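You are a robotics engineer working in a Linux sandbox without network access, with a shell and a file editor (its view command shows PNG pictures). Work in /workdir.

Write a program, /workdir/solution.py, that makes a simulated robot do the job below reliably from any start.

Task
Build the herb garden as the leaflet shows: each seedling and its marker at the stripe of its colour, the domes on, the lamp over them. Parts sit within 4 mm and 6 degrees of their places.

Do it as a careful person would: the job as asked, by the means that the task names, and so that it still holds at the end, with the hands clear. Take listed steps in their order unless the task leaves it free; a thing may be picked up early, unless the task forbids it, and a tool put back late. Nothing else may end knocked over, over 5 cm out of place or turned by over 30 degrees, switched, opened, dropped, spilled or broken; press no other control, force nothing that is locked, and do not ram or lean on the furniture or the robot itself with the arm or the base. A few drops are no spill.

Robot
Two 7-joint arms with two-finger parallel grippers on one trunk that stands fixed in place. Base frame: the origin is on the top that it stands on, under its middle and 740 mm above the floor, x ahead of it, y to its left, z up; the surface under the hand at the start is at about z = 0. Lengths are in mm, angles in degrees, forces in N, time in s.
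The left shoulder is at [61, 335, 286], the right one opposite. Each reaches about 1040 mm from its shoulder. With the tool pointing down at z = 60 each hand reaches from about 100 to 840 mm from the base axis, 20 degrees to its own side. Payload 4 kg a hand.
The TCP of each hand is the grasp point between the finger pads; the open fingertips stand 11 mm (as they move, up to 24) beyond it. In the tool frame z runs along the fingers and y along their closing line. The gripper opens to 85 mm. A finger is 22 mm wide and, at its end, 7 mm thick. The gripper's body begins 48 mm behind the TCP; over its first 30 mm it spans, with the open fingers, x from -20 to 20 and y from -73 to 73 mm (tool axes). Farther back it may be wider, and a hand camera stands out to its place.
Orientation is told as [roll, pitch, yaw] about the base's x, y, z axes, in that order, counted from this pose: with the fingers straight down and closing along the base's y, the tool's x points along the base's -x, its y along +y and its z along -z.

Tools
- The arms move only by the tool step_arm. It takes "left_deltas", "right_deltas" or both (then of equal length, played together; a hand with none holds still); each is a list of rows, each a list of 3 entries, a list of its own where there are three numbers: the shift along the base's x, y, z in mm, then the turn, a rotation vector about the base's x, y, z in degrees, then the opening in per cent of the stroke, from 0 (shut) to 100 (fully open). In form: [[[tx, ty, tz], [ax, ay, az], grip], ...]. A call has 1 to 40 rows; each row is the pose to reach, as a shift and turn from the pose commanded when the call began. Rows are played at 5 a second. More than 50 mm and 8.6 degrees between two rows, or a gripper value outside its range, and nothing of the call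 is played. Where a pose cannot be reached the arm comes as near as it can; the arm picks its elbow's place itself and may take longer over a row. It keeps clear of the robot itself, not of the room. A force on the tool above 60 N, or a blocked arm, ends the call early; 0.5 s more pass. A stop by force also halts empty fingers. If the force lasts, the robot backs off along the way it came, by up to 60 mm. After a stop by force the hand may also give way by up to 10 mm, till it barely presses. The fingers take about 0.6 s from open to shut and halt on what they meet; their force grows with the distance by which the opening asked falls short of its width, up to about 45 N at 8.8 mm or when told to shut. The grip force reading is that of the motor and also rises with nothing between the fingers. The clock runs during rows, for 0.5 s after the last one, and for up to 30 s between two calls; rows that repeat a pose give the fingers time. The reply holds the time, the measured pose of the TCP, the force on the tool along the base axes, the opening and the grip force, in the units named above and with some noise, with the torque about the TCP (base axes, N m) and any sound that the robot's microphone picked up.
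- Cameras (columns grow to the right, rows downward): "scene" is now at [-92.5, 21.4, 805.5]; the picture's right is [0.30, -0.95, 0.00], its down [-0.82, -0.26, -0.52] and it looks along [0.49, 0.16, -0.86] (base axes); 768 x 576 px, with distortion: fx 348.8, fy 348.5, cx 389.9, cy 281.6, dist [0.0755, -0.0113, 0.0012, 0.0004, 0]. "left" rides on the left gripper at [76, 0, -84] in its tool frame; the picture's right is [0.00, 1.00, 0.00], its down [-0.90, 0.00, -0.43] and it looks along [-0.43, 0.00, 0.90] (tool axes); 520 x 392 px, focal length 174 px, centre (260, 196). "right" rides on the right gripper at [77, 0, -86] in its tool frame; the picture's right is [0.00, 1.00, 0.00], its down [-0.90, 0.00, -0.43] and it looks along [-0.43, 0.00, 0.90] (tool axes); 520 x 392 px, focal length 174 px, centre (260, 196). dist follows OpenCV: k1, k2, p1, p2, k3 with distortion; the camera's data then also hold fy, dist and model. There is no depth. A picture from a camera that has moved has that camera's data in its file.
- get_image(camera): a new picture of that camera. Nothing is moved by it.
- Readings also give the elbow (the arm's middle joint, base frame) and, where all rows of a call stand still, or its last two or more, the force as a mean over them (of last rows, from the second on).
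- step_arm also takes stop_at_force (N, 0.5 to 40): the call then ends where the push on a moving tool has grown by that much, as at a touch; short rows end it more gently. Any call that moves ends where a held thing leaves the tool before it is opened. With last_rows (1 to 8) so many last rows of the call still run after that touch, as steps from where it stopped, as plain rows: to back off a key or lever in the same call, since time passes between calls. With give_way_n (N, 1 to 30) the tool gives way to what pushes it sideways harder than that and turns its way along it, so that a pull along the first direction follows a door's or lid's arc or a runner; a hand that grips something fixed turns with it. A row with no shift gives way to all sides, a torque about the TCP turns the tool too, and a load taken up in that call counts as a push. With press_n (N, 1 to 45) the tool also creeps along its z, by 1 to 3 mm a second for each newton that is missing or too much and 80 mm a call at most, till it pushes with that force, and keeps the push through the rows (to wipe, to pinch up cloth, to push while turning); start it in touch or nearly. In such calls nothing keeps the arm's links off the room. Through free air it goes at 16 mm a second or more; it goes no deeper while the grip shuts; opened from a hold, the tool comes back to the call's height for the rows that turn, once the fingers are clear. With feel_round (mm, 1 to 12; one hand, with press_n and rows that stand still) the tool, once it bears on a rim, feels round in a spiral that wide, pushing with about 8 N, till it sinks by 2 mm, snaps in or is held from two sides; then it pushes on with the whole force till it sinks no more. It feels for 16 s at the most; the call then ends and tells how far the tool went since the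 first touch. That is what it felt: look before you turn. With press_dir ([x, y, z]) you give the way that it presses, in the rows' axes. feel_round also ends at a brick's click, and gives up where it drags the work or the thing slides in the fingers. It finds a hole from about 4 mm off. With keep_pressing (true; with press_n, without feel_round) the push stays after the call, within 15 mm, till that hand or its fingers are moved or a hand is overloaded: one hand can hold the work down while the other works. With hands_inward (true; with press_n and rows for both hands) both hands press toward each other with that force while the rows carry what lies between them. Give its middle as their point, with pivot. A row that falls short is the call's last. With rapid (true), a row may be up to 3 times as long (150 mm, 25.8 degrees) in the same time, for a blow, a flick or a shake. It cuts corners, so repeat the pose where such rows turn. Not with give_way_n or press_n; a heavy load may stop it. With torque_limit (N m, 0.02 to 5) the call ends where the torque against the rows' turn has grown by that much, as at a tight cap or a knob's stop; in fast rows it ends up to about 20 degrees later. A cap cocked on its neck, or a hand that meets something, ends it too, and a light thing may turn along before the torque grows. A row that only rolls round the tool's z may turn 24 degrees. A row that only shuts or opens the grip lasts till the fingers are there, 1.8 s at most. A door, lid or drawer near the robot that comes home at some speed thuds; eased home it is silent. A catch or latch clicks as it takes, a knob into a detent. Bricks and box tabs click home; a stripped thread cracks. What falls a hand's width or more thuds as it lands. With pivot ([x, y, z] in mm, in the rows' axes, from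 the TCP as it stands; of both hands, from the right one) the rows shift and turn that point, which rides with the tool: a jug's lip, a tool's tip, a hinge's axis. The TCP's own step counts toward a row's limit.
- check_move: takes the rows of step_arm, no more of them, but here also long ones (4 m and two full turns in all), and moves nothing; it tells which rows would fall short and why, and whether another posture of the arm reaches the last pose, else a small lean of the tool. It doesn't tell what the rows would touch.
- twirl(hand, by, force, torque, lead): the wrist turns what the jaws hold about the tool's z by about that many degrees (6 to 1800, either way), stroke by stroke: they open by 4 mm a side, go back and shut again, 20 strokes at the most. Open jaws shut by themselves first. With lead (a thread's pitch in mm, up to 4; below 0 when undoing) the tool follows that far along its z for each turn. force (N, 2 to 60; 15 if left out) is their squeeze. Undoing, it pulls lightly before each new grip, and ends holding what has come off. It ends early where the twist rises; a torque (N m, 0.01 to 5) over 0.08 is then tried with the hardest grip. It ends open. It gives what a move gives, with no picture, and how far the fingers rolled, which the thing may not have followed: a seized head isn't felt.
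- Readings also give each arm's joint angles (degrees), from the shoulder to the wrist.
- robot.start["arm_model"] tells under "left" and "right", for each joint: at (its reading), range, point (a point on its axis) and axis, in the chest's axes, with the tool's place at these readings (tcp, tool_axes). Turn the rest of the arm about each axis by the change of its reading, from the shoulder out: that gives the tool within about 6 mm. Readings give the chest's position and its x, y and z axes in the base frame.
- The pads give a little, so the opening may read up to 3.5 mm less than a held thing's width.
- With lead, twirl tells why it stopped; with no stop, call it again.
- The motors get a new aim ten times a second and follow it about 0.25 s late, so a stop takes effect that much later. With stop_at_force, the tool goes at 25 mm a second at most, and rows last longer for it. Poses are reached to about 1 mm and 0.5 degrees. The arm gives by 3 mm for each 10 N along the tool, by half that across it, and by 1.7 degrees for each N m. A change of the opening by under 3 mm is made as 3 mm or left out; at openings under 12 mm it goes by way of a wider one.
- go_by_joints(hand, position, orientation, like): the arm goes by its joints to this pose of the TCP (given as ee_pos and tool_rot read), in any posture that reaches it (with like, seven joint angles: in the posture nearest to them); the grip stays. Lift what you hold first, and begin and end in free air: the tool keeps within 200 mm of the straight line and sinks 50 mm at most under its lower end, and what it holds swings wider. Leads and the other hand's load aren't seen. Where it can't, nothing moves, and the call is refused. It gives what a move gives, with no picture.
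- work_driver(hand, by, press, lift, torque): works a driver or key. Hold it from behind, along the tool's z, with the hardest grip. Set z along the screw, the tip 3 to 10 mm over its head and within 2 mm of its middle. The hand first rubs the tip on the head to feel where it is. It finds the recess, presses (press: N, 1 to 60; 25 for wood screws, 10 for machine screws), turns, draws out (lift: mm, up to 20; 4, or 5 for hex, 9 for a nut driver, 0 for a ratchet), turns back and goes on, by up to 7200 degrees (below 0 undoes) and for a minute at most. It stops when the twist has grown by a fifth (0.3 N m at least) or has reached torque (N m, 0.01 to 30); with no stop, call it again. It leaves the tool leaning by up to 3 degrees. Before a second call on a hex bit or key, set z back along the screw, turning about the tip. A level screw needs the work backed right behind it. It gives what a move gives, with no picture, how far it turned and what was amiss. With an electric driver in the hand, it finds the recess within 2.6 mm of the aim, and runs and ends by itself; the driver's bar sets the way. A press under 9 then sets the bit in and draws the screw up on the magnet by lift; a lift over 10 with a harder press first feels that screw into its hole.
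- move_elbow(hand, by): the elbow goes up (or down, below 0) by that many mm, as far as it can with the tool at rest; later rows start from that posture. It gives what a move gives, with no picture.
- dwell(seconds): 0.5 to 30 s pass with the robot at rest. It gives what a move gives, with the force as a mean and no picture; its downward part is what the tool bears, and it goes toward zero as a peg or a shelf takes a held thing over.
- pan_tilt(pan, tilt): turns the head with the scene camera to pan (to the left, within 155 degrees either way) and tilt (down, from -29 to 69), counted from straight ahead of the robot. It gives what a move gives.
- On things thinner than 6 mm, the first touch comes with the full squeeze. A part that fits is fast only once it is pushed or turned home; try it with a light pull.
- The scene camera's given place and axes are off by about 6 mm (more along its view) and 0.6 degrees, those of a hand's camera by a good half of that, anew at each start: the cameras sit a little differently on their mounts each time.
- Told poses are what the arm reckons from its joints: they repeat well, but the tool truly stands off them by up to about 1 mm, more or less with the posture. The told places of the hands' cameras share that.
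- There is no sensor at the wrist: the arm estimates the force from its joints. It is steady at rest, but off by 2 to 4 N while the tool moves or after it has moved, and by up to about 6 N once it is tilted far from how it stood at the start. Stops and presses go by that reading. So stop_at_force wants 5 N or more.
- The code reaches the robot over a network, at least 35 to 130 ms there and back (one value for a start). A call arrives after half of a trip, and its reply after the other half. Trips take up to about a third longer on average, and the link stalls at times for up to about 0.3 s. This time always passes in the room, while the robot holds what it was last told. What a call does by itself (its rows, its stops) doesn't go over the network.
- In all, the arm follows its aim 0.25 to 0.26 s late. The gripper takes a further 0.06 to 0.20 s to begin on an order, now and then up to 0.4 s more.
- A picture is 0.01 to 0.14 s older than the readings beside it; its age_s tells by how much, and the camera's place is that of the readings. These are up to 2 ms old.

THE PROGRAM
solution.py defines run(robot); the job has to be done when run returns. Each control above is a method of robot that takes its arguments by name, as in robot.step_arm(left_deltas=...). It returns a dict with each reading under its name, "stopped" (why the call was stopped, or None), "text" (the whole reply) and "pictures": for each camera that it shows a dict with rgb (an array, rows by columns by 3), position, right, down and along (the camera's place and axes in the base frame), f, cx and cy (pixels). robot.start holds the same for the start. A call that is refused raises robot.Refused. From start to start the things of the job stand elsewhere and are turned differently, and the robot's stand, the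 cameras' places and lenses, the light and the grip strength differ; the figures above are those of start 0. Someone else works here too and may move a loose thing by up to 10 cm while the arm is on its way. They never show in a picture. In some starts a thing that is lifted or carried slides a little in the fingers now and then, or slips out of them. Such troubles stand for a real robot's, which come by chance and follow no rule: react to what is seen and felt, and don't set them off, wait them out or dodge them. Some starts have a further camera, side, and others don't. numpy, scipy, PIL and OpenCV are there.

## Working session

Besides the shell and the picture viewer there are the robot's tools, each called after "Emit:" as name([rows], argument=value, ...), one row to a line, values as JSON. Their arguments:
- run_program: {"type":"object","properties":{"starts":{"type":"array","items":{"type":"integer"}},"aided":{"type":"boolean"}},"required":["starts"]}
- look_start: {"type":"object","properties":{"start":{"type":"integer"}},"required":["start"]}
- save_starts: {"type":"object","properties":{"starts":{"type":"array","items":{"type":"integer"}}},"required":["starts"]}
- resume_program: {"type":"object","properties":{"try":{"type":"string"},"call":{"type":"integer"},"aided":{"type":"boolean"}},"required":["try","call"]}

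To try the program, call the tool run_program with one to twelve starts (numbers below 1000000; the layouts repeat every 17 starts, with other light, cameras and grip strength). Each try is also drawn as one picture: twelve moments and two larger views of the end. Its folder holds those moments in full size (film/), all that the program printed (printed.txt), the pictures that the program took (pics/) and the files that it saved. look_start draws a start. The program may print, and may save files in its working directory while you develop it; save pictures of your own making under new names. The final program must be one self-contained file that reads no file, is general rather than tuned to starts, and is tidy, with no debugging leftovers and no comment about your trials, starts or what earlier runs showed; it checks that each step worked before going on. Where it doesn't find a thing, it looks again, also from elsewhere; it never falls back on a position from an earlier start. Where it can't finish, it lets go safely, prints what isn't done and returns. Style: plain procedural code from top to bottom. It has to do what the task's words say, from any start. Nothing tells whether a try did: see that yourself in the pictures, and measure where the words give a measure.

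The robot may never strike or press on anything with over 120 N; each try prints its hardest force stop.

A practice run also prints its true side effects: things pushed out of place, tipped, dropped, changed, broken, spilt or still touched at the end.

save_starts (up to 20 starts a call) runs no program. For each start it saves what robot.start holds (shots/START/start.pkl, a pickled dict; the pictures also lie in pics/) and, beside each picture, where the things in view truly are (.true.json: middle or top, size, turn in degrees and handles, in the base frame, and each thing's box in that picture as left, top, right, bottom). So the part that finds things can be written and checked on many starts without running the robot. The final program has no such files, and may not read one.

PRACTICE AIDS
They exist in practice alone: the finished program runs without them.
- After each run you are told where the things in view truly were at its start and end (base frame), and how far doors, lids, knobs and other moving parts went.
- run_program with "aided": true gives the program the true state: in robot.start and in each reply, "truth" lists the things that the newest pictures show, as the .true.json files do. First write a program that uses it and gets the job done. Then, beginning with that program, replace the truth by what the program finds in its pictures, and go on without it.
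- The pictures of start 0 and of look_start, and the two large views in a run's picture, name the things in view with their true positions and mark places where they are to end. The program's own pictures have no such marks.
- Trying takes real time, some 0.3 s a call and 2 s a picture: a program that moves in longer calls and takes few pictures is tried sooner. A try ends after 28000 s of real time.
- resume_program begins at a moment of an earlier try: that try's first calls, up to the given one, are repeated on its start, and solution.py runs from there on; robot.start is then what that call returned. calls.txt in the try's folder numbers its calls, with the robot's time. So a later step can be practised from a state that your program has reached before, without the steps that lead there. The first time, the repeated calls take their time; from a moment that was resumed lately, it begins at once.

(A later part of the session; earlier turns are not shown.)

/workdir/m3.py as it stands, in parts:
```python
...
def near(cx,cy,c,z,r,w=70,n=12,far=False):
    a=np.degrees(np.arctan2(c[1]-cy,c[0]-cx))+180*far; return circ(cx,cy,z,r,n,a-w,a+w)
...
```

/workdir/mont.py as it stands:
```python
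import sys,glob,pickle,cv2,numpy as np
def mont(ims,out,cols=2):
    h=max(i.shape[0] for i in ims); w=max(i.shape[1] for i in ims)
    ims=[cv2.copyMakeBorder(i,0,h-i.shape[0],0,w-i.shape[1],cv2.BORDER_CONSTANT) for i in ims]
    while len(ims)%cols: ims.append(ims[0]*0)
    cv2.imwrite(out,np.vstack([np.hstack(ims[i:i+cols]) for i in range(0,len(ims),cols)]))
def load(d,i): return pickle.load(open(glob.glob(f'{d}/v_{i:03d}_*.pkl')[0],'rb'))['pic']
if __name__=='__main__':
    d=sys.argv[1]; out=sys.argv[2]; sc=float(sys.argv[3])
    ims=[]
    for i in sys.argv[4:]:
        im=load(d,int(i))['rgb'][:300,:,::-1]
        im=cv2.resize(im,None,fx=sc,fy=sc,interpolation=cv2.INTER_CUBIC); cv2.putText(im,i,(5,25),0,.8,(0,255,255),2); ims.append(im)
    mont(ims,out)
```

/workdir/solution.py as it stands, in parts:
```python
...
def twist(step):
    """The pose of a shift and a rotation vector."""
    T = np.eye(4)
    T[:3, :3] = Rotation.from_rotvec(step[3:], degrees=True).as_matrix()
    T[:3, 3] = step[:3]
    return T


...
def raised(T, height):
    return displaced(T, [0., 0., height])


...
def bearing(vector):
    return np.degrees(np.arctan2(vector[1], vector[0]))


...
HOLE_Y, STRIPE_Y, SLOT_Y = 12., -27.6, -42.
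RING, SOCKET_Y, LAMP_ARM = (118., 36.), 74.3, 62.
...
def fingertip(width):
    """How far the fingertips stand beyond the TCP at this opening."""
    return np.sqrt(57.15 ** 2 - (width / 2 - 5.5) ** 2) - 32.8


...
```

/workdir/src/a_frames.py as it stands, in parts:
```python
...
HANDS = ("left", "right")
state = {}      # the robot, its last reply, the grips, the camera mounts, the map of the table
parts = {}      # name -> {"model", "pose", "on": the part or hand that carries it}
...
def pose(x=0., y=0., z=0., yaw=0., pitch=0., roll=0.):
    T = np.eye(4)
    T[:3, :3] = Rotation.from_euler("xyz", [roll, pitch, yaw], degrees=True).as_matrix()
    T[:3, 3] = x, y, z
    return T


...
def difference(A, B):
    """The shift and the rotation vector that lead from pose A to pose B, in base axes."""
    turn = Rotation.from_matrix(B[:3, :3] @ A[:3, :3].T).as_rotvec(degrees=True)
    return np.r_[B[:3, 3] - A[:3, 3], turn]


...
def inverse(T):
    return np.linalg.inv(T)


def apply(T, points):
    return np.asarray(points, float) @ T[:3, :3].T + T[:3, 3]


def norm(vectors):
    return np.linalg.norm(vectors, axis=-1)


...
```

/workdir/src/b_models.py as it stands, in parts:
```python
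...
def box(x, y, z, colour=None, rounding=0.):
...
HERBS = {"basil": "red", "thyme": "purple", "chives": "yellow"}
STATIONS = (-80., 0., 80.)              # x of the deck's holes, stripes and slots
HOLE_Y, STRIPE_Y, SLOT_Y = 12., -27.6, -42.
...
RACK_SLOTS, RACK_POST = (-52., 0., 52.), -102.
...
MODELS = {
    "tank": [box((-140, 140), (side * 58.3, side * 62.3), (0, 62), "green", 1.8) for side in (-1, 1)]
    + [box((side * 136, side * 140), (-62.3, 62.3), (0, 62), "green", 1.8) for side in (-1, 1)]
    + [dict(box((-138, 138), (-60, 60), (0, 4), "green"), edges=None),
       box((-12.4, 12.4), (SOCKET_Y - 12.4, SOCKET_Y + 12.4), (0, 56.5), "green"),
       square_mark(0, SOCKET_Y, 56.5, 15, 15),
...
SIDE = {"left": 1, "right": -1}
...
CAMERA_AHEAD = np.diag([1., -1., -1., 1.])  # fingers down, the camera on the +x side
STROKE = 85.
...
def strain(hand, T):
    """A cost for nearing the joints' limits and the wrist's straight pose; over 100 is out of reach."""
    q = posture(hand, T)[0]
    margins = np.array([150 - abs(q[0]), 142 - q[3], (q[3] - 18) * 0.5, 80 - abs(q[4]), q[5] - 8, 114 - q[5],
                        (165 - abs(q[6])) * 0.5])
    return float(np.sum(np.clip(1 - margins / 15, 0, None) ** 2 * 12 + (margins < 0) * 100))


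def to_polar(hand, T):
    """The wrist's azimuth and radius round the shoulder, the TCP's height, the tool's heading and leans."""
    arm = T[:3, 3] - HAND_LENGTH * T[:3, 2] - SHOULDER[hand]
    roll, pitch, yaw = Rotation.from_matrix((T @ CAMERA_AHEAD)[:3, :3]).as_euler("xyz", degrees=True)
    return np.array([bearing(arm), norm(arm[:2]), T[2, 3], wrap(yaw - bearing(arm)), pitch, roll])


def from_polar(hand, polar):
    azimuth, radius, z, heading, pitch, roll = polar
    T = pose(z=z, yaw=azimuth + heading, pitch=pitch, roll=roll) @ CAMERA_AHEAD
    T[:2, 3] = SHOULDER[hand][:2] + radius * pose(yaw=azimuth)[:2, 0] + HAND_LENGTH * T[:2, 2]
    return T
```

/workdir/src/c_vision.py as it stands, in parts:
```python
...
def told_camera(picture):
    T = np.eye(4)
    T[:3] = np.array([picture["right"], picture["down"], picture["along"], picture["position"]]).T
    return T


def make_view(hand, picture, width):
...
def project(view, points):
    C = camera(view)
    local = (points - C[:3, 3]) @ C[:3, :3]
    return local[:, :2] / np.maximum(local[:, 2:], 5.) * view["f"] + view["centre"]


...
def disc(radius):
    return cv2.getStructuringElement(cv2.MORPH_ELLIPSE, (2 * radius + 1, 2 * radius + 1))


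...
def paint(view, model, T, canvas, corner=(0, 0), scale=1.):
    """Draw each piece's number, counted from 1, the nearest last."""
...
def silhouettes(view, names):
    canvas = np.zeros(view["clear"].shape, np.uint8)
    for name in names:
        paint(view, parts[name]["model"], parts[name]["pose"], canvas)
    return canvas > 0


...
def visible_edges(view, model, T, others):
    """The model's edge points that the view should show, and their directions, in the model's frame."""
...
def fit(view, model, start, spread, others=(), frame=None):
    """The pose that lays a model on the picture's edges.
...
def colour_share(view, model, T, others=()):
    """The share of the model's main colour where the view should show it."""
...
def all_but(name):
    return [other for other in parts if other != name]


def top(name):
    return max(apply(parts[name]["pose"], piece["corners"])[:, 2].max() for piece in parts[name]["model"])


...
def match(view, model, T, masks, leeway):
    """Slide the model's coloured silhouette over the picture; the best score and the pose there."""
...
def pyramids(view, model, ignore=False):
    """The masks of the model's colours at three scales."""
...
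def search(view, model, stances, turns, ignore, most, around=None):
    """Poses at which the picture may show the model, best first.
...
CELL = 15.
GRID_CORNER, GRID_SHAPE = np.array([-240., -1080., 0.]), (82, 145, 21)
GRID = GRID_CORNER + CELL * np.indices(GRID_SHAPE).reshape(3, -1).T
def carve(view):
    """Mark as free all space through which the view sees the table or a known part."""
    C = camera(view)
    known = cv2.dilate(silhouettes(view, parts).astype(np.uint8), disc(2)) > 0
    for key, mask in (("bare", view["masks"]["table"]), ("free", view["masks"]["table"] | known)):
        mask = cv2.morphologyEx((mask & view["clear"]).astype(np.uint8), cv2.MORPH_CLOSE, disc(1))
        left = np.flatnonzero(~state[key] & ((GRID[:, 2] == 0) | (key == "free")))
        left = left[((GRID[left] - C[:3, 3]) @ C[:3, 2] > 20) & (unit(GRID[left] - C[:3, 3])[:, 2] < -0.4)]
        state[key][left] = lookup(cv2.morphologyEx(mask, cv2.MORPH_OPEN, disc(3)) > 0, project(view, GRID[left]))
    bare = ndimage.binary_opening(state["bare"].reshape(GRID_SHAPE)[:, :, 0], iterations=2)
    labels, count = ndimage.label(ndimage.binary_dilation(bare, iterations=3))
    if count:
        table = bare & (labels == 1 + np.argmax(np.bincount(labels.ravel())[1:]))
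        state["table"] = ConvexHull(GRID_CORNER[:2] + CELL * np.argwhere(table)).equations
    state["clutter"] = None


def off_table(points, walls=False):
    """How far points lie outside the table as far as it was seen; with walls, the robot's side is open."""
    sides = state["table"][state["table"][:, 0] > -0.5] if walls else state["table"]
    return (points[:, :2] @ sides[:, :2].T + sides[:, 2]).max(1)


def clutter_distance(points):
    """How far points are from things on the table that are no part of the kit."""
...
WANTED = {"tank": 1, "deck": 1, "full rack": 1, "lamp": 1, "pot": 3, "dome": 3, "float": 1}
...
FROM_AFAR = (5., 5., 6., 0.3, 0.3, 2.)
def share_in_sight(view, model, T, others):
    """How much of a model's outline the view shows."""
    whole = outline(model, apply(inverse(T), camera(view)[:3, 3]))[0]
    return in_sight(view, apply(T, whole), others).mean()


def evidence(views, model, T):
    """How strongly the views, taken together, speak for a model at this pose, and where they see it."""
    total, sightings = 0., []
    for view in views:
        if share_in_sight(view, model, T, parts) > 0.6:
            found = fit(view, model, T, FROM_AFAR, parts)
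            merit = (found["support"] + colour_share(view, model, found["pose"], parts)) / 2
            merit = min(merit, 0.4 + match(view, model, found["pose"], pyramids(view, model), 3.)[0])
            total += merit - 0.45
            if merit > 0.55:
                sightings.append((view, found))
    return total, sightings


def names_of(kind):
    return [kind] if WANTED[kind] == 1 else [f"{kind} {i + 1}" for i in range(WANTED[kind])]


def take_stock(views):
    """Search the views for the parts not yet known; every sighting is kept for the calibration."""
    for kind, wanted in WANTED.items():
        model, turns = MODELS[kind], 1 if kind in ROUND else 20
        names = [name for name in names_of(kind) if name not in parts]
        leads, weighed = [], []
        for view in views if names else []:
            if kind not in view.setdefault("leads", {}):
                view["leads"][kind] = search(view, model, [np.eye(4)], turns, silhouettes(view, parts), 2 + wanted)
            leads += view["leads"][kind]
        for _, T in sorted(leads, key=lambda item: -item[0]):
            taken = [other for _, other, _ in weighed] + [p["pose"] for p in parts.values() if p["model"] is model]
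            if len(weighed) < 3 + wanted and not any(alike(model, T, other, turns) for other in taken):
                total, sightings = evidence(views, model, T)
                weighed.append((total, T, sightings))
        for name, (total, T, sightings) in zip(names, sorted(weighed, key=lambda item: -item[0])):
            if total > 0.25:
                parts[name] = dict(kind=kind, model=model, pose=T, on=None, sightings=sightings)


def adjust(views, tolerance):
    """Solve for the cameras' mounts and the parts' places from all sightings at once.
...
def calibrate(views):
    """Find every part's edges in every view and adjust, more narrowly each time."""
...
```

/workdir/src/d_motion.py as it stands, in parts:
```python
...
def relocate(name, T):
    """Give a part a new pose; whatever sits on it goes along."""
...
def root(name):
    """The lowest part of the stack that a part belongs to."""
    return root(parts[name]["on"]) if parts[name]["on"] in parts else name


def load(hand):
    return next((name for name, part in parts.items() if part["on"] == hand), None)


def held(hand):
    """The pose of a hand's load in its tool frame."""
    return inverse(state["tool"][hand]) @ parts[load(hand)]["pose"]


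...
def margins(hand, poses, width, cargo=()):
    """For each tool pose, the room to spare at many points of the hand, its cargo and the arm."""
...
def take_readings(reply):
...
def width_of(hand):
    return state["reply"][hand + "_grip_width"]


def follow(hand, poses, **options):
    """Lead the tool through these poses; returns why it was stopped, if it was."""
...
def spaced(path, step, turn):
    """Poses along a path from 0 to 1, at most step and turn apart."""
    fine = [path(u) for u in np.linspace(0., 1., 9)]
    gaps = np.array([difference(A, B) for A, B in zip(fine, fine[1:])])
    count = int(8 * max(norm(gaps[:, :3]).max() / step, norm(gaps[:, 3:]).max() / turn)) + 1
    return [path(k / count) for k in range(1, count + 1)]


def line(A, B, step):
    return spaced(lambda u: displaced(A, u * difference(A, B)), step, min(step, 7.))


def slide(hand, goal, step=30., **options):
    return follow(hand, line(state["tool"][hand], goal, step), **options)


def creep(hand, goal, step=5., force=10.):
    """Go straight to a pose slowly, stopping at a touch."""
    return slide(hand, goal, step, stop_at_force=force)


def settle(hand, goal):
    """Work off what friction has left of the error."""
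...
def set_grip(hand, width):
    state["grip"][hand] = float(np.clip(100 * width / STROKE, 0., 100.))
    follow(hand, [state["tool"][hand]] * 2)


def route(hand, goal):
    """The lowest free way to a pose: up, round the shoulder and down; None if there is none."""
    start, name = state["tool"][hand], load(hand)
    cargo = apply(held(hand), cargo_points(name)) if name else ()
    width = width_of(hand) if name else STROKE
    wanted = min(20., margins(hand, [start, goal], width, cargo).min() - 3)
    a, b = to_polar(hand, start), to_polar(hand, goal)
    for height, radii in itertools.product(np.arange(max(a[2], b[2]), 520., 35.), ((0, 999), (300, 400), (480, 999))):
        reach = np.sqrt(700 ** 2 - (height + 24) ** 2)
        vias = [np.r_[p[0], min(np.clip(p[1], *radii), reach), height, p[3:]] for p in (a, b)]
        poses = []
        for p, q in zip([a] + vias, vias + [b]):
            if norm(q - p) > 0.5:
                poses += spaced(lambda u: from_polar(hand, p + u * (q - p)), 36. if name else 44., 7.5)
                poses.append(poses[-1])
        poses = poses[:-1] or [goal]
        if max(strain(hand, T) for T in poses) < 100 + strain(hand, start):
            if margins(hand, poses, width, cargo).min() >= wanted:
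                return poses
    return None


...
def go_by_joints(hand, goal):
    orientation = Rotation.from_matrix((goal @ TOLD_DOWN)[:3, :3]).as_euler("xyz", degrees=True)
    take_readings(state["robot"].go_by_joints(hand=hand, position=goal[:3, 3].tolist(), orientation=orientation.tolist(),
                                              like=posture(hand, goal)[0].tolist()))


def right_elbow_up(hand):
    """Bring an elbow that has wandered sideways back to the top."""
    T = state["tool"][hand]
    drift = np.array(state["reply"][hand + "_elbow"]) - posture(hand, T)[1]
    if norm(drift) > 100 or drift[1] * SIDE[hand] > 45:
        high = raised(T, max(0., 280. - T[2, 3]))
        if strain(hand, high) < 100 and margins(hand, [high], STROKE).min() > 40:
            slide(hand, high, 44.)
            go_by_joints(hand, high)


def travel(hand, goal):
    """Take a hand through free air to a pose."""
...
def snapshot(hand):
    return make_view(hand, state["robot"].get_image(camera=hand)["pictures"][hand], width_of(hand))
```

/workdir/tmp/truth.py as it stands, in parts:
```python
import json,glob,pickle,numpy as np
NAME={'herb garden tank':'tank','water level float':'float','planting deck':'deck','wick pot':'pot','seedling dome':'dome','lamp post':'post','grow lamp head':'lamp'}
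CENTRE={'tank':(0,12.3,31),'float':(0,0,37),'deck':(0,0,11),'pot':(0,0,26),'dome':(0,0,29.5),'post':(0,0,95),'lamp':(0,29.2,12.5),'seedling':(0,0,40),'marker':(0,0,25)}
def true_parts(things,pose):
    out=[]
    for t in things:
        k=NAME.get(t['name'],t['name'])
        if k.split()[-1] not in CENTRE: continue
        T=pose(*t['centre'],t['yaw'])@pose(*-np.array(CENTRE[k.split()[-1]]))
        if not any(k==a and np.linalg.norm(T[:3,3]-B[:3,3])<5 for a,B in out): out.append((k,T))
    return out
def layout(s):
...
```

View /workdir/tmp/a.png

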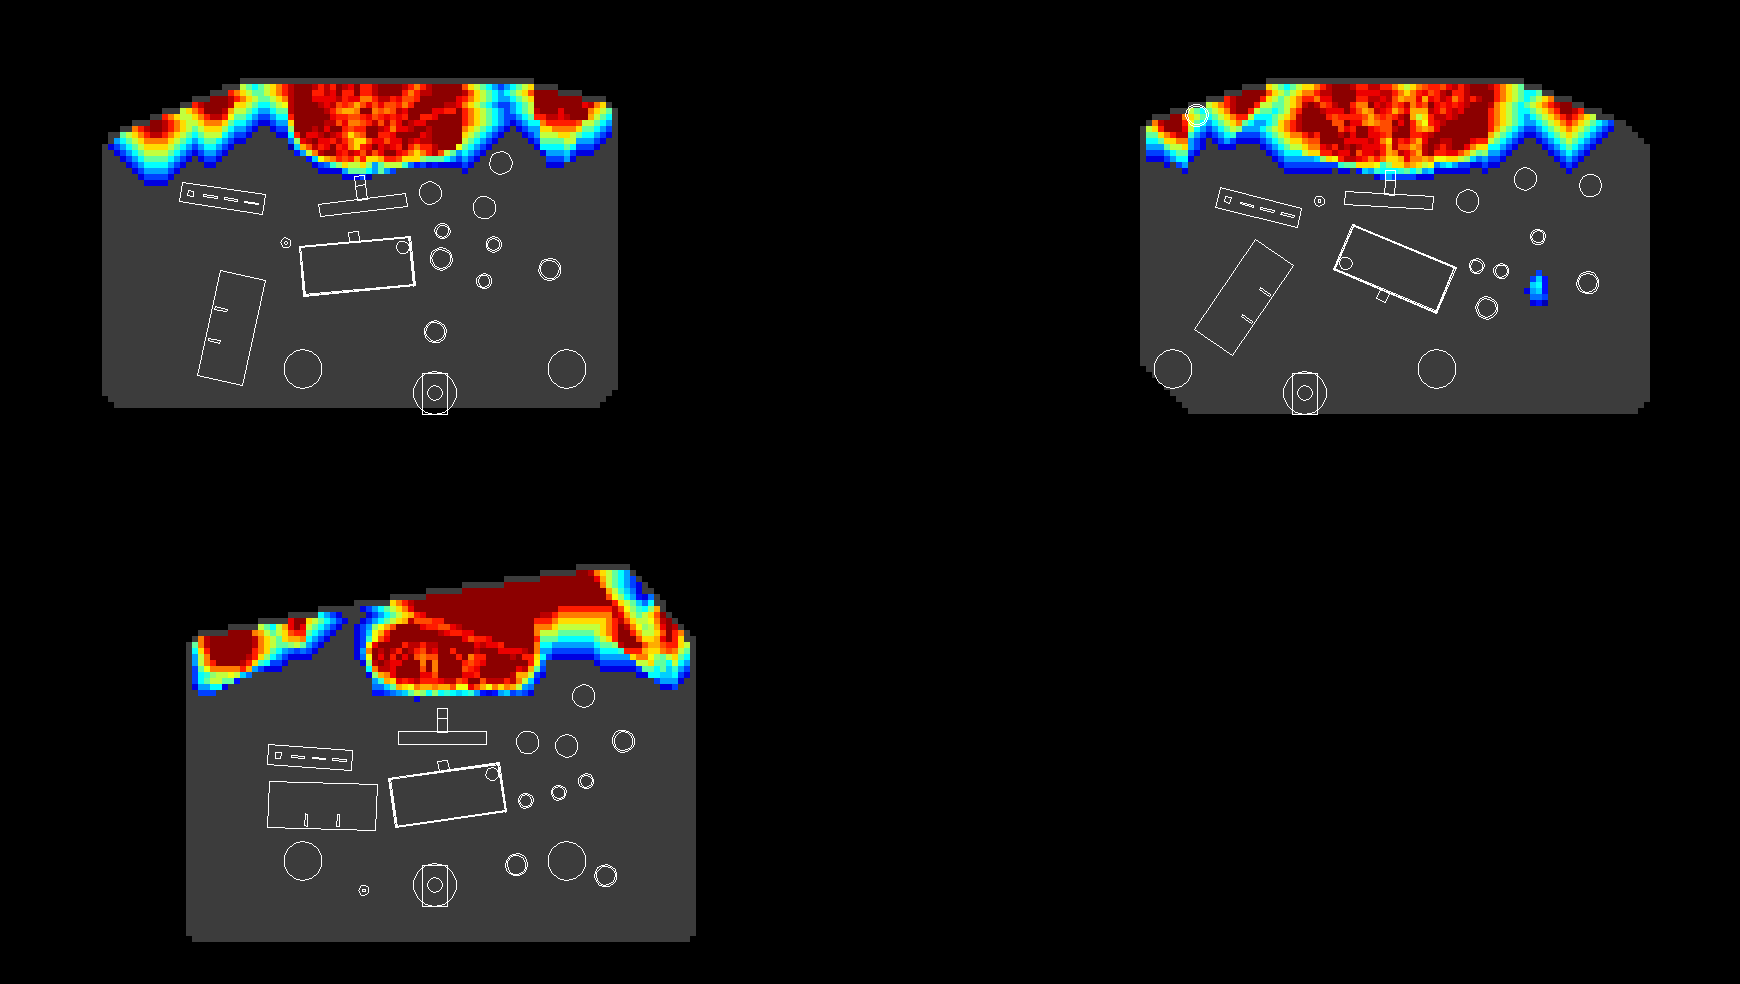

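```bash
cd /workdir; python3 - <<'E'
p='/workdir/src/c_vision.py'; s=open(p).read()
s=s.replace('''            merit = (found["support"] + colour_share(view, model, found["pose"], parts)) / 2
            merit = min(merit, 0.4 + match(view, model, found["pose"], pyramids(view, model), 3.)[0])
            total += merit - 0.45
            if merit > 0.55:
''','''            merit = (found["support"] + match(view, model, found["pose"], pyramids(view, model), 3.)[0]) / 2
            total += max(merit - 0.47, -0.15)
            if merit > 0.53:
''').replace("if total > 0.25:","if total > 0.12 and sightings:")
open(p,'w').write(s)
E
python3 tmp/tsurvey.py runs/008_start0 runs/008_start3 runs/008_start5 | cut -c1-400
cat > src/e_survey.py <<'E'


# ---------------------------------------------------------------- looking round

def look_at(point, distance, hands=HANDS, earlier=()):
    """Take a picture of a point from a free place, and from another side than the earlier views."""
    options = []
    for hand, heading, lean in itertools.product(hands, range(0, 360, 20), (-15., 0., 15.)):
        T = pose(yaw=heading, pitch=lean) @ CAMERA_AHEAD
        T[:3, 3] = point - apply(T @ inverse(state["tool_in_camera"][hand]), [0., -0.1 * distance, distance])
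        away = difference(state["tool"][hand], T)
        likeness = sum(max(0., 100. - norm(difference(view["tool"], T)[3:])) for view in earlier)
        options.append((strain(hand, T) + 0.01 * norm(away[:3]) + 0.02 * norm(away[3:]) + 0.1 * (likeness + abs(lean)),
                        hand, T))
    for _, hand, T in sorted(options, key=lambda option: option[0]):
        if strain(hand, T) < 60 and margins(hand, [T], STROKE).min() > 25 and route(hand, T):
            state["grip"][hand] = 100.
            travel(hand, T)
            return snapshot(hand)
    return None


def hiding_places(near):
    """Points of the table to look at: unexplained low things first, then a grid, the nearest first."""
    clutter_distance(np.zeros((1, 3)))
    heights = (state["clutter"] < 0).sum(2)
    labels, count = ndimage.label(heights > 0)
    lumps = [GRID_CORNER[:2] + CELL * np.argwhere(labels == i).mean(0) for i in range(1, count + 1)
             if heights[labels == i].max() * CELL < 150]
    grid = np.array(list(itertools.product(np.arange(80., 800., 220.), np.arange(-880., 900., 220.))))
    spots = sorted(grid[off_table(grid) < 0], key=lambda spot: norm(spot - near[:2]))
    return [np.r_[spot, 30.] for spot in lumps + spots]


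def missing():
    return [name for kind in WANTED for name in names_of(kind) if name not in parts]


def survey_from_above():
    """Bring both arms into their upright posture and picture the table from above."""
    for hand in sorted(HANDS, key=lambda hand: SIDE[hand] * state["tool"][hand][1, 3]):
        go_by_joints(hand, from_polar(hand, [0., 330., 330., -SIDE[hand] * 100., 0., 0.]))
    views = [snapshot(hand) for hand in HANDS]
    for hand in HANDS:
        for azimuth, radius, heading in ((-40., 400., 0.), (-10., 440., 100.), (35., 400., 20.), (0., 330., 0.)):
            goal = np.array([SIDE[hand] * azimuth, radius, 330., SIDE[hand] * heading, 0., 0.])
            start = to_polar(hand, state["tool"][hand])
            if azimuth <= 0 or off_table(from_polar(hand, goal)[None, :3, 3], walls=True) < -170:
                follow(hand, spaced(lambda u: from_polar(hand, start + u * (goal - start)), 44., 8.))
                views.append(snapshot(hand))
    return views


def read_colours(views, name, patches):
    """The herb whose colour each of three patches on a part has."""
    for attempt in range(5):
        counts = np.zeros((3, 3))
        for view, (i, patch) in itertools.product(views, enumerate(patches)):
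            area = paint(view, [patch], parts[name]["pose"], np.zeros(view["clear"].shape, np.uint8)) > 0
            counts[i] += [(view["masks"][colour] & area & view["clear"]).sum() for colour in HERBS.values()]
        order = counts.argmax(1)
        if len(set(order)) == 3 and (counts.max(1) > 0.7 * counts.sum(1) + 15).all():
            return [list(HERBS)[i] for i in order]
        view = look_at(apply(parts[name]["pose"], patches[1]["middle"]), 260., earlier=views[len(views) - attempt:])
        views += [view] if view else []
    raise RuntimeError(f"the colours on the {name} cannot be read")


def survey():
    """Find every part, calibrate the cameras and read the colours; returns the herbs in the deck's order."""
    views = survey_from_above()
    take_stock(views)
    adjust(views, 2.)
    for view in views:
        carve(view)
    for spot in hiding_places(np.array([300., 0.])):
        view = missing() and look_at(spot, 330.)
        if view:
            views.append(view)
            take_stock(views)
    if missing():
        raise RuntimeError("not found: " + ", ".join(missing()))
    for hand in HANDS:
        close = []
        for distance in (250., 230., 250.):
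            view = look_at(apply(parts["tank"]["pose"], [0., 0., 40.]), distance, [hand], close)
            close += [view] if view else []
        views += close
    calibrate(views)
    state["calibrated"] = True
    stripes = [box((x - 17, x + 17), (STRIPE_Y - 5, STRIPE_Y + 5), (5, 6)) for x in STATIONS]
    herbs = read_colours(views, "deck", stripes)
    markers = read_colours(views, "full rack", MODELS["full rack"][2:])
    rack = parts.pop("full rack")["pose"]
    parts["rack"] = dict(kind="rack", model=MODELS["rack"], pose=rack, on=None)
    contents = [(herb + " marker", pose(x, 0., 8.)) for herb, x in zip(markers, RACK_SLOTS)]
    for name, place in contents + [("post", pose(RACK_POST, 0., 6.))]:
        parts[name] = dict(kind=name.split()[-1], model=MODELS[name], pose=rack @ place, on="rack")
    return herbs
E
```

```text
0 high 7 times [ 0.2 11.4  3.2] [[1.82, 0.51, -9.64, 0.02, -0.24, 0.1], [2.12, 1.22, -3.15, -0.2, 0.09, 0.02]]
    14 tank:5 0.1,1.1,0.2 | deck:4 0.2,1.9,-0.3 | full rack:4 0.2,0.3,0.2 | lamp:6 469.3,180.1,-83.0 | pot 1:4 -1.4,0.6 | pot 2:4 -0.3,0.3 | pot 3:4 -1.5,1.6 | dome 1:4 -0.8,0.4 | dome 2:4 -0.3,0.7 | dome 3:4 -0.0,0.5 | float:3 -0.1,0.7 | basil seedling:5 -1.7,0.6 | thyme seedling:5 -1.0,0.1 | chives seedling:4 -0.5,0.3 | 
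0 all 9 times [ 0.2 15.2  3.9] [[1.56, 0.55, -9.53, 0.04, -0.22, 0.1], [1.84, 1.42, -2.86, -0.15, 0.14, 0.04]]
    14 tank:7 0.3,1.0,0.1 | deck:6 0.5,1.4,-0.2 | full rack:5 0.2,-0.0,0.3 | lamp:8 469.4,179.9,-83.0 | pot 1:4 -1.2,0.8 | pot 2:6 -0.9,1.7 | pot 3:5 -0.1,0.4 | dome 1:5 -0.6,0.1 | dome 2:5 -0.4,0.7 | dome 3:6 -0.2,0.3 | float:5 0.3,0.6 | basil seedling:5 -1.5,0.6 | thyme seedling:5 -0.8,0.2 | chives seedling:6 -0.4,0.3 | 
3 high 7 times [ 0.2 11.   2.7] [[-5.05, 0.65, -0.03, -0.11, 0.12, -0.07], [-1.41, 2.77, 3.13, -0.37, -0.13, 0.08]]
    14 tank:6 -0.8,0.2,0.2 | deck:5 -0.9,-0.2,0.0 | full rack:5 -1.2,-0.5,-0.1 | lamp:5 481.7,-210.5,-93.0 | pot 1:4 0.9,-0.0 | pot 2:2 1.0,-0.2 | pot 3:1 -3.3,4.1 | dome 1:3 -0.5,1.3 | dome 2:3 0.3,0.7 | dome 3:3 0.4,1.0 | float:4 -0.3,-0.2 | basil seedling:2 -0.6,-0.4 | thyme seedling:3 0.5,0.5 | chives seedling:3 1.0,-0.5 | 
3 all 9 times [ 0.2 15.6  3.7] [[-5.12, 0.49, 0.1, -0.12, 0.13, -0.07], [-1.29, 3.82, 3.23, -0.24, -0.12, 0.09]]
    14 tank:8 -0.6,0.4,0.2 | deck:6 -0.9,-0.3,0.0 | full rack:6 -1.2,-0.7,-0.1 | lamp:7 481.4,-210.4,-93.0 | pot 1:6 0.5,0.3 | pot 2:2 0.6,-0.2 | pot 3:1 -3.5,4.3 | dome 1:4 -0.6,0.9 | dome 2:3 0.0,1.1 | dome 3:3 0.2,1.2 | float:6 -0.4,-0.2 | basil seedling:4 -0.2,-0.6 | thyme seedling:3 0.4,0.8 | chives seedling:5 0.9,-0.3 | 
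5 high 8 times [ 0.2 13.4  3.4] [[3.59, 2.95, 2.89, -0.42, -0.01, 0.13], [1.77, -4.83, -8.42, -0.23, -0.05, -0.06]]
    14 tank:6 0.3,0.7,0.1 | deck:5 -0.4,0.8,0.5 | full rack:6 -0.4,0.7,0.0 | lamp:4 365.9,-19.3,-89.6 | pot 1:5 -0.2,0.6 | pot 2:3 -0.6,0.8 | pot 3:1 0.1,0.2 | dome 1:3 0.1,0.6 | dome 2:3 -0.3,1.2 | dome 3:1 1.6,0.7 | float:4 -0.8,1.5 | basil seedling:5 -0.5,0.5 | thyme seedling:4 0.0,0.2 | chives seedling:5 -0.2,1.0 | 
5 all 12 times [ 0.3 21.4  6.2] [[3.7, 2.97, 3.05, -0.42, -0.01, 0.07], [1.46, -4.28, -8.52, -0.22, -0.0, -0.08]]
    14 tank:10 -0.1,0.2,0.2 | deck:9 -0.6,0.3,0.6 | full rack:10 -0.6,0.4,0.0 | lamp:7 367.4,-19.4,-89.9 | pot 1:7 0.2,0.3 | pot 2:3 -0.5,0.3 | pot 3:2 0.2,0.2 | dome 1:7 0.2,0.3 | dome 2:5 0.2,0.7 | dome 3:3 -0.1,1.0 | float:5 -1.0,0.8 | basil seedling:8 -0.3,0.3 | thyme seedling:6 0.2,0.0 | chives seedling:7 -0.0,0.8 | 
```

```bash
cd /workdir; python3 - <<'E'
p='/workdir/src/c_vision.py'; s=open(p).read()
s=s.replace("dict(kind=kind, model=model","dict(model=model")
s=s.replace('''    known = cv2.dilate(silhouettes(view, parts).astype(np.uint8), disc(2)) > 0
''','''    known = cv2.dilate(silhouettes(view, parts).astype(np.uint8), disc(2)) > 0
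    known &= cv2.dilate(silhouettes(view, carried()).astype(np.uint8), disc(4)) == 0
''')
s=s.replace('''def top(name):''','''def carried():
    return [name for name, part in parts.items() if part["on"] in HANDS]


def top(name):''')
open(p,'w').write(s)
p='/workdir/src/e_survey.py'; s=open(p).read()
s=s.replace('dict(kind="rack", ','dict(').replace('dict(kind=name.split()[-1], ','dict(')
open(p,'w').write(s)
p='/workdir/src/d_motion.py'; s=open(p).read()
s=s.replace('''    return make_view(hand, state["robot"].get_image(camera=hand)["pictures"][hand], width_of(hand))
''','''    view = make_view(hand, state["robot"].get_image(camera=hand)["pictures"][hand], width_of(hand))
    carve(view)
    return view
''')
s=s.replace('''    wanted = min(20., margins(hand, [start, goal], width, cargo).min() - 3)
''','''    wanted = np.minimum(20., margins(hand, [start, goal], width, cargo).min(0) - 3)
''').replace('''            if margins(hand, poses, width, cargo).min() >= wanted:
''','''            if (margins(hand, poses, width, cargo) >= wanted).all():
''').replace("right_elbow_up","raise_elbow")
s=s.replace('''    width = width_of(hand) if name else STROKE
''','''    width = max(width_of(hand), state["grip"][hand] * STROKE / 100)
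''')
open(p,'w').write(s)
E
cat > src/f_job.py <<'E'


# ---------------------------------------------------------------- keeping track of the parts

NEARBY = (3., 3., 0.7, 0.15, 0.15, 1.5)
IN_PLACE = (2., 2., 2., 2., 2., 2.)


def kind_of(name):
    return name.rstrip(" 123").split()[-1]


def recognise(view, name, spread, frame=None):
    """Fit a part from where it is thought to be; the merit says how well edges and colour agree."""
    model, others = parts[name]["model"], all_but(name)
    found = fit(view, model, parts[name]["pose"], spread, others, frame)
    share = 1. if kind_of(name) == "dome" and parts[name]["on"] else colour_share(view, model, found["pose"], others)
    found["merit"] = min(found["support"], share + 0.1) * (found["count"] > 15)
    return found


def move_stack(name, T):
    """Give a part a new pose, and with it the stack that it belongs to."""
    base = root(name)
    relocate(base, T @ inverse(parts[name]["pose"]) @ parts[base]["pose"])


def spot(view, name):
    """Update a resting part from a view, also where it has been moved; whether the view shows it."""
    model, before = parts[name]["model"], parts[name]["pose"]
    best = recognise(view, name, NEARBY)
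    if best["merit"] < 0.5:
        strangers = [other for other in parts if root(other) != root(name)]
        turns = 1 if len(GRIPS.get(kind_of(name), GRIPS["deck"])["headings"]) > 4 else 20
        for _, T in search(view, model, [before], turns, silhouettes(view, strangers), 3, (before[:3, 3], 250.)):
            move_stack(name, T)
            move_stack(name, recognise(view, name, FROM_AFAR)["pose"])
            found = recognise(view, name, NEARBY)
            best = found if found["merit"] > best["merit"] + 0.1 else best
    move_stack(name, best["pose"] if best["merit"] > 0.35 else before)
    return best["merit"] > 0.35


def review(view, around):
    """Update the loose parts near a point that the view shows well."""
    for name, part in parts.items():
        near = norm(part["pose"][:2, 3] - around[:2]) < 280
        if near and part["on"] is None and name != "robot" and (name != "tank" or parts["deck"]["on"] != "tank"):
            if share_in_sight(view, part["model"], part["pose"], all_but(name)) > 0.7:
                spot(view, name)


def find(name):
    """Look for a part, first where it was and then all over the table."""
    views, last = [], parts[name]["pose"][:3, 3] + [0., 0., 25.]
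    for point in [last, last] + hiding_places(last):
        view = look_at(point, 300., earlier=views[-1:])
        if view:
            views.append(view)
            if spot(view, name):
                return
    raise RuntimeError("it is nowhere to be seen")


def measure_load(view):
    """Update the pose of the part in the fingers, where it may have slid."""
    hand, name = view["hand"], load(view["hand"])
    grip = view["tool"] @ pose(z=fingertip(width_of(hand)) - 8)
    firm = recognise(view, name, (1.2, 0.6, 1.2, 0.4, 1., 0.4), grip)
    slid = recognise(view, name, (6., 0.6, 6., 0.4, 10., 0.4), grip)
    best = slid if slid["support"] > firm["support"] + 0.05 else firm
    if best["support"] < 0.3:
        raise RuntimeError("it does not sit in the fingers as it should")
    relocate(name, state["tool"][hand] @ inverse(view["tool"]) @ best["pose"])


# ---------------------------------------------------------------- choosing a grasp
# grips: where the fingertips meet the part; headings: where the camera may stand;
# ways: in how many directions it fits its place; depth: how far it goes into that place.

ALL_ROUND = range(0, 360, 15)
GRIPS = {
    "float": dict(grips=[(0, 0, 60)], width=7., headings=ALL_ROUND, ways=24, depth=21.),
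    "deck": dict(grips=[(40, -34, 8), (-40, -34, 8)], width=6., headings=(90, 270), ways=1, depth=23.),
    "pot": dict(grips=[(0, 0, 42.5)], width=47., headings=ALL_ROUND, ways=24, depth=38.),
    "seedling": dict(grips=[(0, 0, 49)], width=38., headings=ALL_ROUND, ways=24, depth=48.),
    "marker": dict(grips=[(0, 0, 29)], width=4., headings=(0, 180), ways=2, depth=22.),
    "dome": dict(grips=[(0, 0, 22)], width=56.6, headings=ALL_ROUND, ways=24, depth=44.),
    "post": dict(grips=[(0, 0, 142)], width=14., headings=(0, 90, 180, 270), ways=4, depth=53.),
    "lamp": dict(grips=[(0, LAMP_ARM, 4)], width=24.8, headings=(90, 270), ways=1, depth=18.),
}
PICK_GAP, RELEASE_GAP = 16., 10.


def grasp_pose(grip, width, heading, lean):
    """The tool's pose in the part's frame; a leaning pad meets the part near its lower corner."""
    shift = 6 * np.clip(lean / 25, -1, 1)
    rise = (11 - abs(shift)) * abs(np.sin(np.radians(lean)))
    return pose(grip[0], grip[1], grip[2] + rise, heading, lean) @ CAMERA_AHEAD @ pose(-shift, 0., -fingertip(width))


def awkwardness(hand, T, width):
    """A cost for coming straight down to a pose; over 100 where it cannot be done."""
    cost = max(strain(hand, T), strain(hand, raised(T, 90.)))
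    if cost < 100:
        spare = margins(hand, [raised(T, height) for height in (0., 6., 30., 60.)], width).min(1)
        cost += 100 * (spare.min() < 0.3) + 5 * max(0., 7. - spare[1:].min())
    return cost


def seatings(hand, name, seat, in_hand):
    """The cost, the seat and the tool's heading for each way to set a part down."""
    handling, options = GRIPS[kind_of(name)], []
    for turn in np.arange(handling["ways"]) * 360. / handling["ways"]:
        T = seat @ pose(yaw=turn) @ inverse(in_hand)
        options.append((awkwardness(hand, T, handling["width"] + RELEASE_GAP), turn, to_polar(hand, T)[3]))
    return options


def choose_grasp(name, seat):
    """The hand and the grasp that serve best both where the part is and at its seat."""
    handling, start = GRIPS[kind_of(name)], parts[name]["pose"]
    best = (100., None, None)
    for lean, hand, grip in itertools.product((0., 15., -15., 30., -30., 45., -45.), HANDS, handling["grips"]):
        ends = None
        for heading in handling["headings"] if 0.25 * abs(lean) < best[0] else ():
            grasp = grasp_pose(grip, handling["width"], heading, lean)
            begin, now = to_polar(hand, start @ grasp), to_polar(hand, state["tool"][hand])
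            cost = 0.25 * abs(lean) + 0.01 * abs(begin[3] - now[3]) + 0.004 * begin[1]
            cost += awkwardness(hand, start @ grasp, handling["width"] + PICK_GAP) if cost < best[0] else 0.
            if cost < best[0]:
                if ends is None or handling["ways"] != len(handling["headings"]):
                    ends = seatings(hand, name, seat, inverse(grasp))
                cost += min(end + 0.015 * abs(facing - begin[3]) for end, _, facing in ends)
                best = min(best, (cost, hand, grasp), key=lambda option: option[0])
    if best[1] is None:
        raise RuntimeError("no hand can take it to its place")
    return best[1:]


# ---------------------------------------------------------------- picking up and setting in

def skyline(point):
    """The height that clears the garden near a point, and all loose parts anywhere."""
    near = norm(point[:2] - parts["tank"]["pose"][:2, 3]) < 300
    return max([85.] + [top(name) for name in parts if near and root(name) == "tank" and name != "post"])


def check_hold(hand):
    if abs(width_of(hand) - GRIPS[kind_of(load(hand))]["width"] + 1.) > 3. + 0.02 * width_of(hand):
        raise RuntimeError(f"the fingers stand {width_of(hand):.1f} mm apart and do not hold it")


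def pick_up(name, host, seat):
    """Look at a part, take it and lift it; returns the hand."""
    handling = GRIPS[kind_of(name)]
    for _ in range(5):
        hand, grasp = choose_grasp(name, parts[host]["pose"] @ seat)
        planned = parts[name]["pose"] @ grasp
        state["grip"][hand] = 100 * (handling["width"] + PICK_GAP) / STROKE
        travel(hand, raised(planned, max(45., skyline(planned[:3, 3]) + 40 - planned[2, 3])))
        view = snapshot(hand)
        review(view, planned[:3, 3])
        if not spot(view, name):
            find(name)
        elif norm(difference(planned, parts[name]["pose"] @ grasp)) < 12:
            if margins(hand, [parts[name]["pose"] @ grasp], handling["width"] + PICK_GAP).min() > -0.7:
                break
    else:
        raise RuntimeError("it does not stay where it was seen")
    goal = parts[name]["pose"] @ grasp
    slide(hand, raised(goal, state["tool"][hand][2, 3] - goal[2, 3]))
    stopped = creep(hand, raised(goal, 4.))
    if stopped:
        raise RuntimeError("the fingers met something on the way down")
    if not spot(snapshot(hand), name) or norm(difference(goal, parts[name]["pose"] @ grasp)[:3]) > 6:
        raise RuntimeError("it is not between the fingers")
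    slide(hand, parts[name]["pose"] @ grasp, 3.)
    settle(hand, parts[name]["pose"] @ grasp)
    set_grip(hand, 0.)
    error = difference(inverse(state["tool"][hand]) @ parts[name]["pose"] @ grasp, np.eye(4))
    parts[name].update(on=hand, pose=state["tool"][hand] @ twist(-error * [1, 0, 1, 0, 1, 0]) @ inverse(grasp))
    check_hold(hand)
    lifted = raised(state["tool"][hand], 60.)
    follow(hand, line(state["tool"][hand], raised(lifted, -50.), 4.) + line(raised(lifted, -50.), lifted, 17.))
    check_hold(hand)
    return hand


def set_in(hand, name, host, seat):
    """Carry the part over its seat, measure both, lower it home and let go."""
    handling = GRIPS[kind_of(name)]
    for _ in range(4):
        heading = to_polar(hand, state["tool"][hand])[3]
        options = seatings(hand, name, parts[host]["pose"] @ seat, held(hand))
        cost, turn, _ = min(options, key=lambda option: option[0] + 0.015 * abs(option[2] - heading))
        if cost >= 100:
            raise RuntimeError("its place cannot be reached with this hold")
        planned = parts[host]["pose"] @ seat @ pose(yaw=turn)
        hover = max(handling["depth"] + 25, skyline(planned[:3, 3]) + 18 - planned[2, 3])
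        travel(hand, raised(planned, hover) @ inverse(held(hand)))
        check_hold(hand)
        view = snapshot(hand)
        measure_load(view)
        if not spot(view, host):
            raise RuntimeError(f"the {host} is not where it was")
        if norm(difference(planned, parts[host]["pose"] @ seat @ pose(yaw=turn))) < 12:
            break
    seat = seat @ pose(yaw=turn)

    def goal(height):
        return raised(parts[host]["pose"] @ seat, height) @ inverse(held(hand))

    slide(hand, goal(hover - 10))
    if creep(hand, goal(handling["depth"] + 6)):
        raise RuntimeError("it met something above its place")
    view = snapshot(hand)
    measure_load(view)
    spot(view, host)
    slide(hand, goal(handling["depth"] + 3))
    settle(hand, goal(handling["depth"] + 3))
    lower_home(hand, handling, goal)
    set_grip(hand, handling["width"] + RELEASE_GAP)
    parts[name].update(on=host, pose=parts[host]["pose"] @ seat)
    withdraw(hand, 55.)


def lower_home(hand, handling, goal):
    creep(hand, goal(8.), 4., 8.) or creep(hand, goal(-8.), 2., 8.)
    print("   depth", difference(goal(0.), state["tool"][hand]).round(1))
    if state["tool"][hand][2, 3] > goal(0.)[2, 3] + 9:
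        follow(hand, [state["tool"][hand]] * 2, press_n=12., feel_round=4., press_dir=[0., 0., -1.])
        print("   depth", difference(goal(0.), state["tool"][hand]).round(1), state["reply"]["text"].split("chest position")[0][-400:])


def withdraw(hand, height):
    here = state["tool"][hand]
    follow(hand, line(here, raised(here, 15.), 6.) + line(raised(here, 15.), raised(here, height), 20.))


def check_seated(hand, name, host, seat):
    """Measure in a new picture how the part sits."""
    view = snapshot(hand)
    spot(view, host)
    found = recognise(view, name, IN_PLACE)
    print("   seated", name, round(found["merit"], 2), difference(parts[name]["pose"], found["pose"]).round(1))


def free_hands():
    """Set down whatever a hand still holds, let go and rise clear."""
    for hand in HANDS:
        name = load(hand)
        if name:
            parts[name]["on"] = None
        set_grip(hand, max(width_of(hand) + RELEASE_GAP, 20.))
        if state["tool"][hand][2, 3] < 200:
            withdraw(hand, 70.)


# ---------------------------------------------------------------- the job

FLOAT_Z, DECK_Z, POT_Z, SEEDLING_Z, MARKER_Z, DOME_Z, POST_Z, LAMP_Z = 4., 56., -32., -28., -16., 9., 4., 178.


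def leaflet(herbs):
    """The leaflet's steps: each part, the part that takes it and its pose there."""
    stations = list(enumerate(zip(STATIONS, herbs), 1))
    return ([("float", "tank", pose(*RING, FLOAT_Z)), ("deck", "tank", pose(z=DECK_Z))]
            + [(f"pot {i}", "deck", pose(x, HOLE_Y, POT_Z)) for i, (x, _) in stations]
            + [(herb + " seedling", "deck", pose(x, HOLE_Y, SEEDLING_Z)) for _, (x, herb) in stations]
            + [(herb + " marker", "deck", pose(x, SLOT_Y, MARKER_Z)) for _, (x, herb) in stations]
            + [(f"dome {i}", "deck", pose(x, HOLE_Y, DOME_Z)) for i, (x, _) in stations]
            + [("post", "tank", pose(0., SOCKET_Y, POST_Z)), ("lamp", "tank", pose(0., SOCKET_Y - LAMP_ARM, LAMP_Z))])


def install(name, host, seat):
    """Put one part into its place; whether that worked."""
    for _ in range(3):
        try:
            hand = pick_up(name, host, seat)
            set_in(hand, name, host, seat)
            check_seated(hand, name, host, seat)
            return True
        except RuntimeError as trouble:
            print(f"{name}: {trouble}")
            free_hands()
            return False
    return False


def begin(robot):
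    state.update(robot=robot, tool={}, grip={hand: 100. for hand in HANDS}, calibrated=False,
                 mount={hand: np.eye(4) for hand in HANDS}, free=np.zeros(len(GRID), bool),
                 bare=np.zeros(len(GRID), bool))
    parts.clear()
    parts["robot"] = dict(model=MODELS["robot"], pose=np.eye(4), on=None)
    take_readings(robot.start)
    state["tool_in_camera"] = {hand: inverse(told_camera(robot.start["pictures"][hand])) @ state["tool"][hand]
                               for hand in HANDS}


def run(robot):
    begin(robot)
    herbs = survey()
    for name, host, seat in leaflet(herbs):
        if not install(name, host, seat):
            print(f"Not done: the {name} and all steps after it.")
            return
    print("The herb garden is built.")
E
cat > tmp/hook.py <<'E'


# ======== development hook
import pickle, time, base64, zlib, traceback
LOG = dict(calls=0, t0=time.time(), pics=0, truth=None)
def snap_state():
    return dict(state={k: (np.packbits(v) if k in ('free', 'bare') else v) for k, v in state.items() if k not in ('robot', 'clutter', 'reply')},
                reply={k: v for k, v in state['reply'].items() if k not in ('pictures', 'truth')},
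                parts={n: {k: v for k, v in p.items() if k not in ('sightings', 'model')} for n, p in parts.items()})
def load_state(d):
    state.update({k: (np.unpackbits(v)[:len(GRID)].astype(bool) if k in ('free', 'bare') else v) for k, v in d['state'].items()}, clutter=None, reply=d['reply'])
    parts.clear()
    for n, p in d['parts'].items(): parts[n] = dict(p, model=MODELS[n.rstrip(' 123')])
class Spy:
    def __init__(s, robot): s.r = robot; s.start = robot.start; s.Refused = robot.Refused
    def __getattr__(s, m):
        def f(**k):
            r = getattr(s.r, m)(**k); LOG['calls'] += 1
            if m == 'get_image':
                LOG['pic'] = r['pictures'][k['camera']]; LOG['truth'] = r.get('truth')
                pickle.dump(dict(snap_state(), hand=k['camera'], pic=LOG['pic'], truth=LOG['truth']), open(f"v_{LOG['calls']:04d}.pkl", 'wb'))
                print(f"  #{LOG['calls']} picture {k['camera']}")
            elif m != 'check_move':
                h = k.get('hand') or ('left' if 'left_deltas' in k else 'right')
                print(f"  #{LOG['calls']} {m[:4]} {h[0]} t{r['t']:.0f} n{len(k.get(h + '_deltas', []))} {r[h + '_ee_pos']} {r[h + '_tool_rot']} F{r[h + '_wrist_force']} w{r[h + '_grip_width']} q{np.round(r[h + '_joint angles']).astype(int).tolist()} {r['stopped'] or ''}")
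            return r
        return f
def logged(fn, show):
    def g(*a, **k):
        t = time.time(); r = fn(*a, **k); show(r, time.time() - t, *a, **k); return r
    return g
def _rec(r, dt, view, name, spread, frame=None):
    d = difference(parts[name]['pose'], r['pose'])
    print(f"    rec {name} sp{spread[0]} m{r['merit']:.2f} s{r['support']:.2f} n{r['count']:.0f} d{d.round(1).tolist()}")
recognise = logged(recognise, _rec)
choose_grasp = logged(choose_grasp, lambda r, dt, name, seat: print(f"    grasp {name} {r[0]} {to_polar(r[0], parts[name]['pose'] @ r[1]).round().tolist()} {dt:.1f}s"))
calibrate = logged(calibrate, lambda r, dt, v: print('    mounts', [difference(np.eye(4), state['mount'][h]).round(2).tolist() for h in HANDS], {n: (p['pose'][:2, 3].round(1).tolist(), round(bearing(p['pose'][:, 0]), 1), len(p.get('sightings', []))) for n, p in parts.items()}))
_install, _run, _survey = install, run, survey
def install(name, host, seat):
    if RESUME and name in RESUME['done']: return True
    print(f"== {name} call {LOG['calls']} t {state['reply']['t']:.0f} wall {time.time() - LOG['t0']:.0f}")
    pickle.dump(dict(snap_state(), done=list(LOG['done']), herbs=LOG['herbs'], calls=LOG['calls']), open(f"s_{name.replace(' ', '_')}.pkl", 'wb'))
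    ok = _install(name, host, seat); LOG['done'].append(name)
    return ok
def survey():
    if RESUME:
        reply = state['reply']; load_state(RESUME); take_readings(reply); LOG['done'] = list(RESUME['done']); LOG['herbs'] = RESUME['herbs']; LOG['calls'] = RESUME['calls']
    else:
        LOG['done'] = []; LOG['herbs'] = _survey()
    return LOG['herbs']
def begin(robot, _begin=begin):
    if RESUME:
        state.update(robot=robot, reply=robot.start); return
    _begin(robot)
def run(robot):
    try: _run(Spy(robot))
    except Exception: print(traceback.format_exc())
    print(f"== end t {state['reply']['t']:.0f} wall {time.time() - LOG['t0']:.0f}")
E
cat > build.py <<'E'
import sys,glob,base64,zlib,pickle
src=''.join(open(f).read() for f in sorted(glob.glob('/workdir/src/*.py')))
if sys.argv[1:2]!=['final']:
    src+=open('/workdir/tmp/hook.py').read()
    if sys.argv[1:]:
        raw=open(sys.argv[1],'rb').read(); print('resume at call',pickle.loads(raw)['calls'])
        src+='RESUME = pickle.loads(zlib.decompress(base64.b64decode(%r)))\n'%base64.b64encode(zlib.compress(raw)).decode()
    else: src+='RESUME = None\n'
compile(src,'solution.py','exec'); open('/workdir/solution.py','w').write(src); print(len(src.splitlines()),'lines')
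E
python3 build.py
cat > tmp/dev.py <<'E'
import sys,glob,pickle,time; sys.path[:0]=['/workdir','/workdir/tmp']
exec(''.join(open(f).read() for f in sorted(glob.glob('/workdir/src/*.py'))))
exec(open('/workdir/tmp/hook.py').read()); RESUME=None
from truth import *
from mont import mont
def overlay(view,sc=1.7,names=None):
    im=cv2.resize(view['image'][:,:,::-1].astype(np.uint8),None,fx=sc,fy=sc,interpolation=cv2.INTER_CUBIC)
    for n in (parts if names is None else names):
        p=parts[n]; P,_=visible_edges(view,p['model'],p['pose'],all_but(n))
        for u in project(view,apply(p['pose'],P)): cv2.circle(im,(int((u[0]+.5)*sc),int((u[1]+.5)*sc)),0 if sc<2.5 else 1,(0,255,0),-1)
    return im
def load_view(run,n):
    d=pickle.load(open(f'{run}/v_{n:04d}.pkl','rb')); load_state(d); LOG['truth']=d['truth']
    return make_view(d['hand'],d['pic'],width_of(d['hand']))
E
cat > tmp/tplan.py <<'E'
exec(open('/workdir/tmp/dev.py').read())
class R: pass
for f in sys.argv[1:]:
    d=pickle.load(open(f+'/survey.pkl','rb')); r=R(); r.start=dict(d['start'],pictures=d['pics']); begin(r)
    views=[make_view(v['hand'],v['pic'],v['width']) for v in d['views']]
    def survey_from_above():
        for v in views: carve(v)
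        return views
    look=look_at; look_at=lambda *a,**k: None
    herbs=_survey(); print(herbs); look_at=look
    for h in HANDS: state['tool'][h]=from_polar(h,[0,330,330,0,0,0])
    for name,host,seat in leaflet(herbs):
        try: choose_grasp(name,parts[host]['pose']@seat)
        except RuntimeError as e: print(name,e)
        parts[name].update(on=host,pose=parts[host]['pose']@seat)
E
python3 tmp/tplan.py runs/008_start0 runs/008_start3 runs/008_start5 | cut -c1-200
```

```text
1466 lines
    mounts [[1.56, 0.55, -9.53, 0.04, -0.22, 0.1], [1.84, 1.42, -2.86, -0.15, 0.14, 0.04]] {'robot': ([0.0, 0.0], np.float64(0.0), 0), 'tank': ([317.1, 194.9], np.float64(-84.9), 7), 'deck': ([162.5, Traceback (most recent call last):
  File "/workdir/tmp/tplan.py", line 10, in <module>
    herbs=_survey(); print(herbs); look_at=look
  File "<string>", line 1091, in survey
  File "<string>", line 1065, in read_colours
RuntimeError: the colours on the deck cannot be read
```

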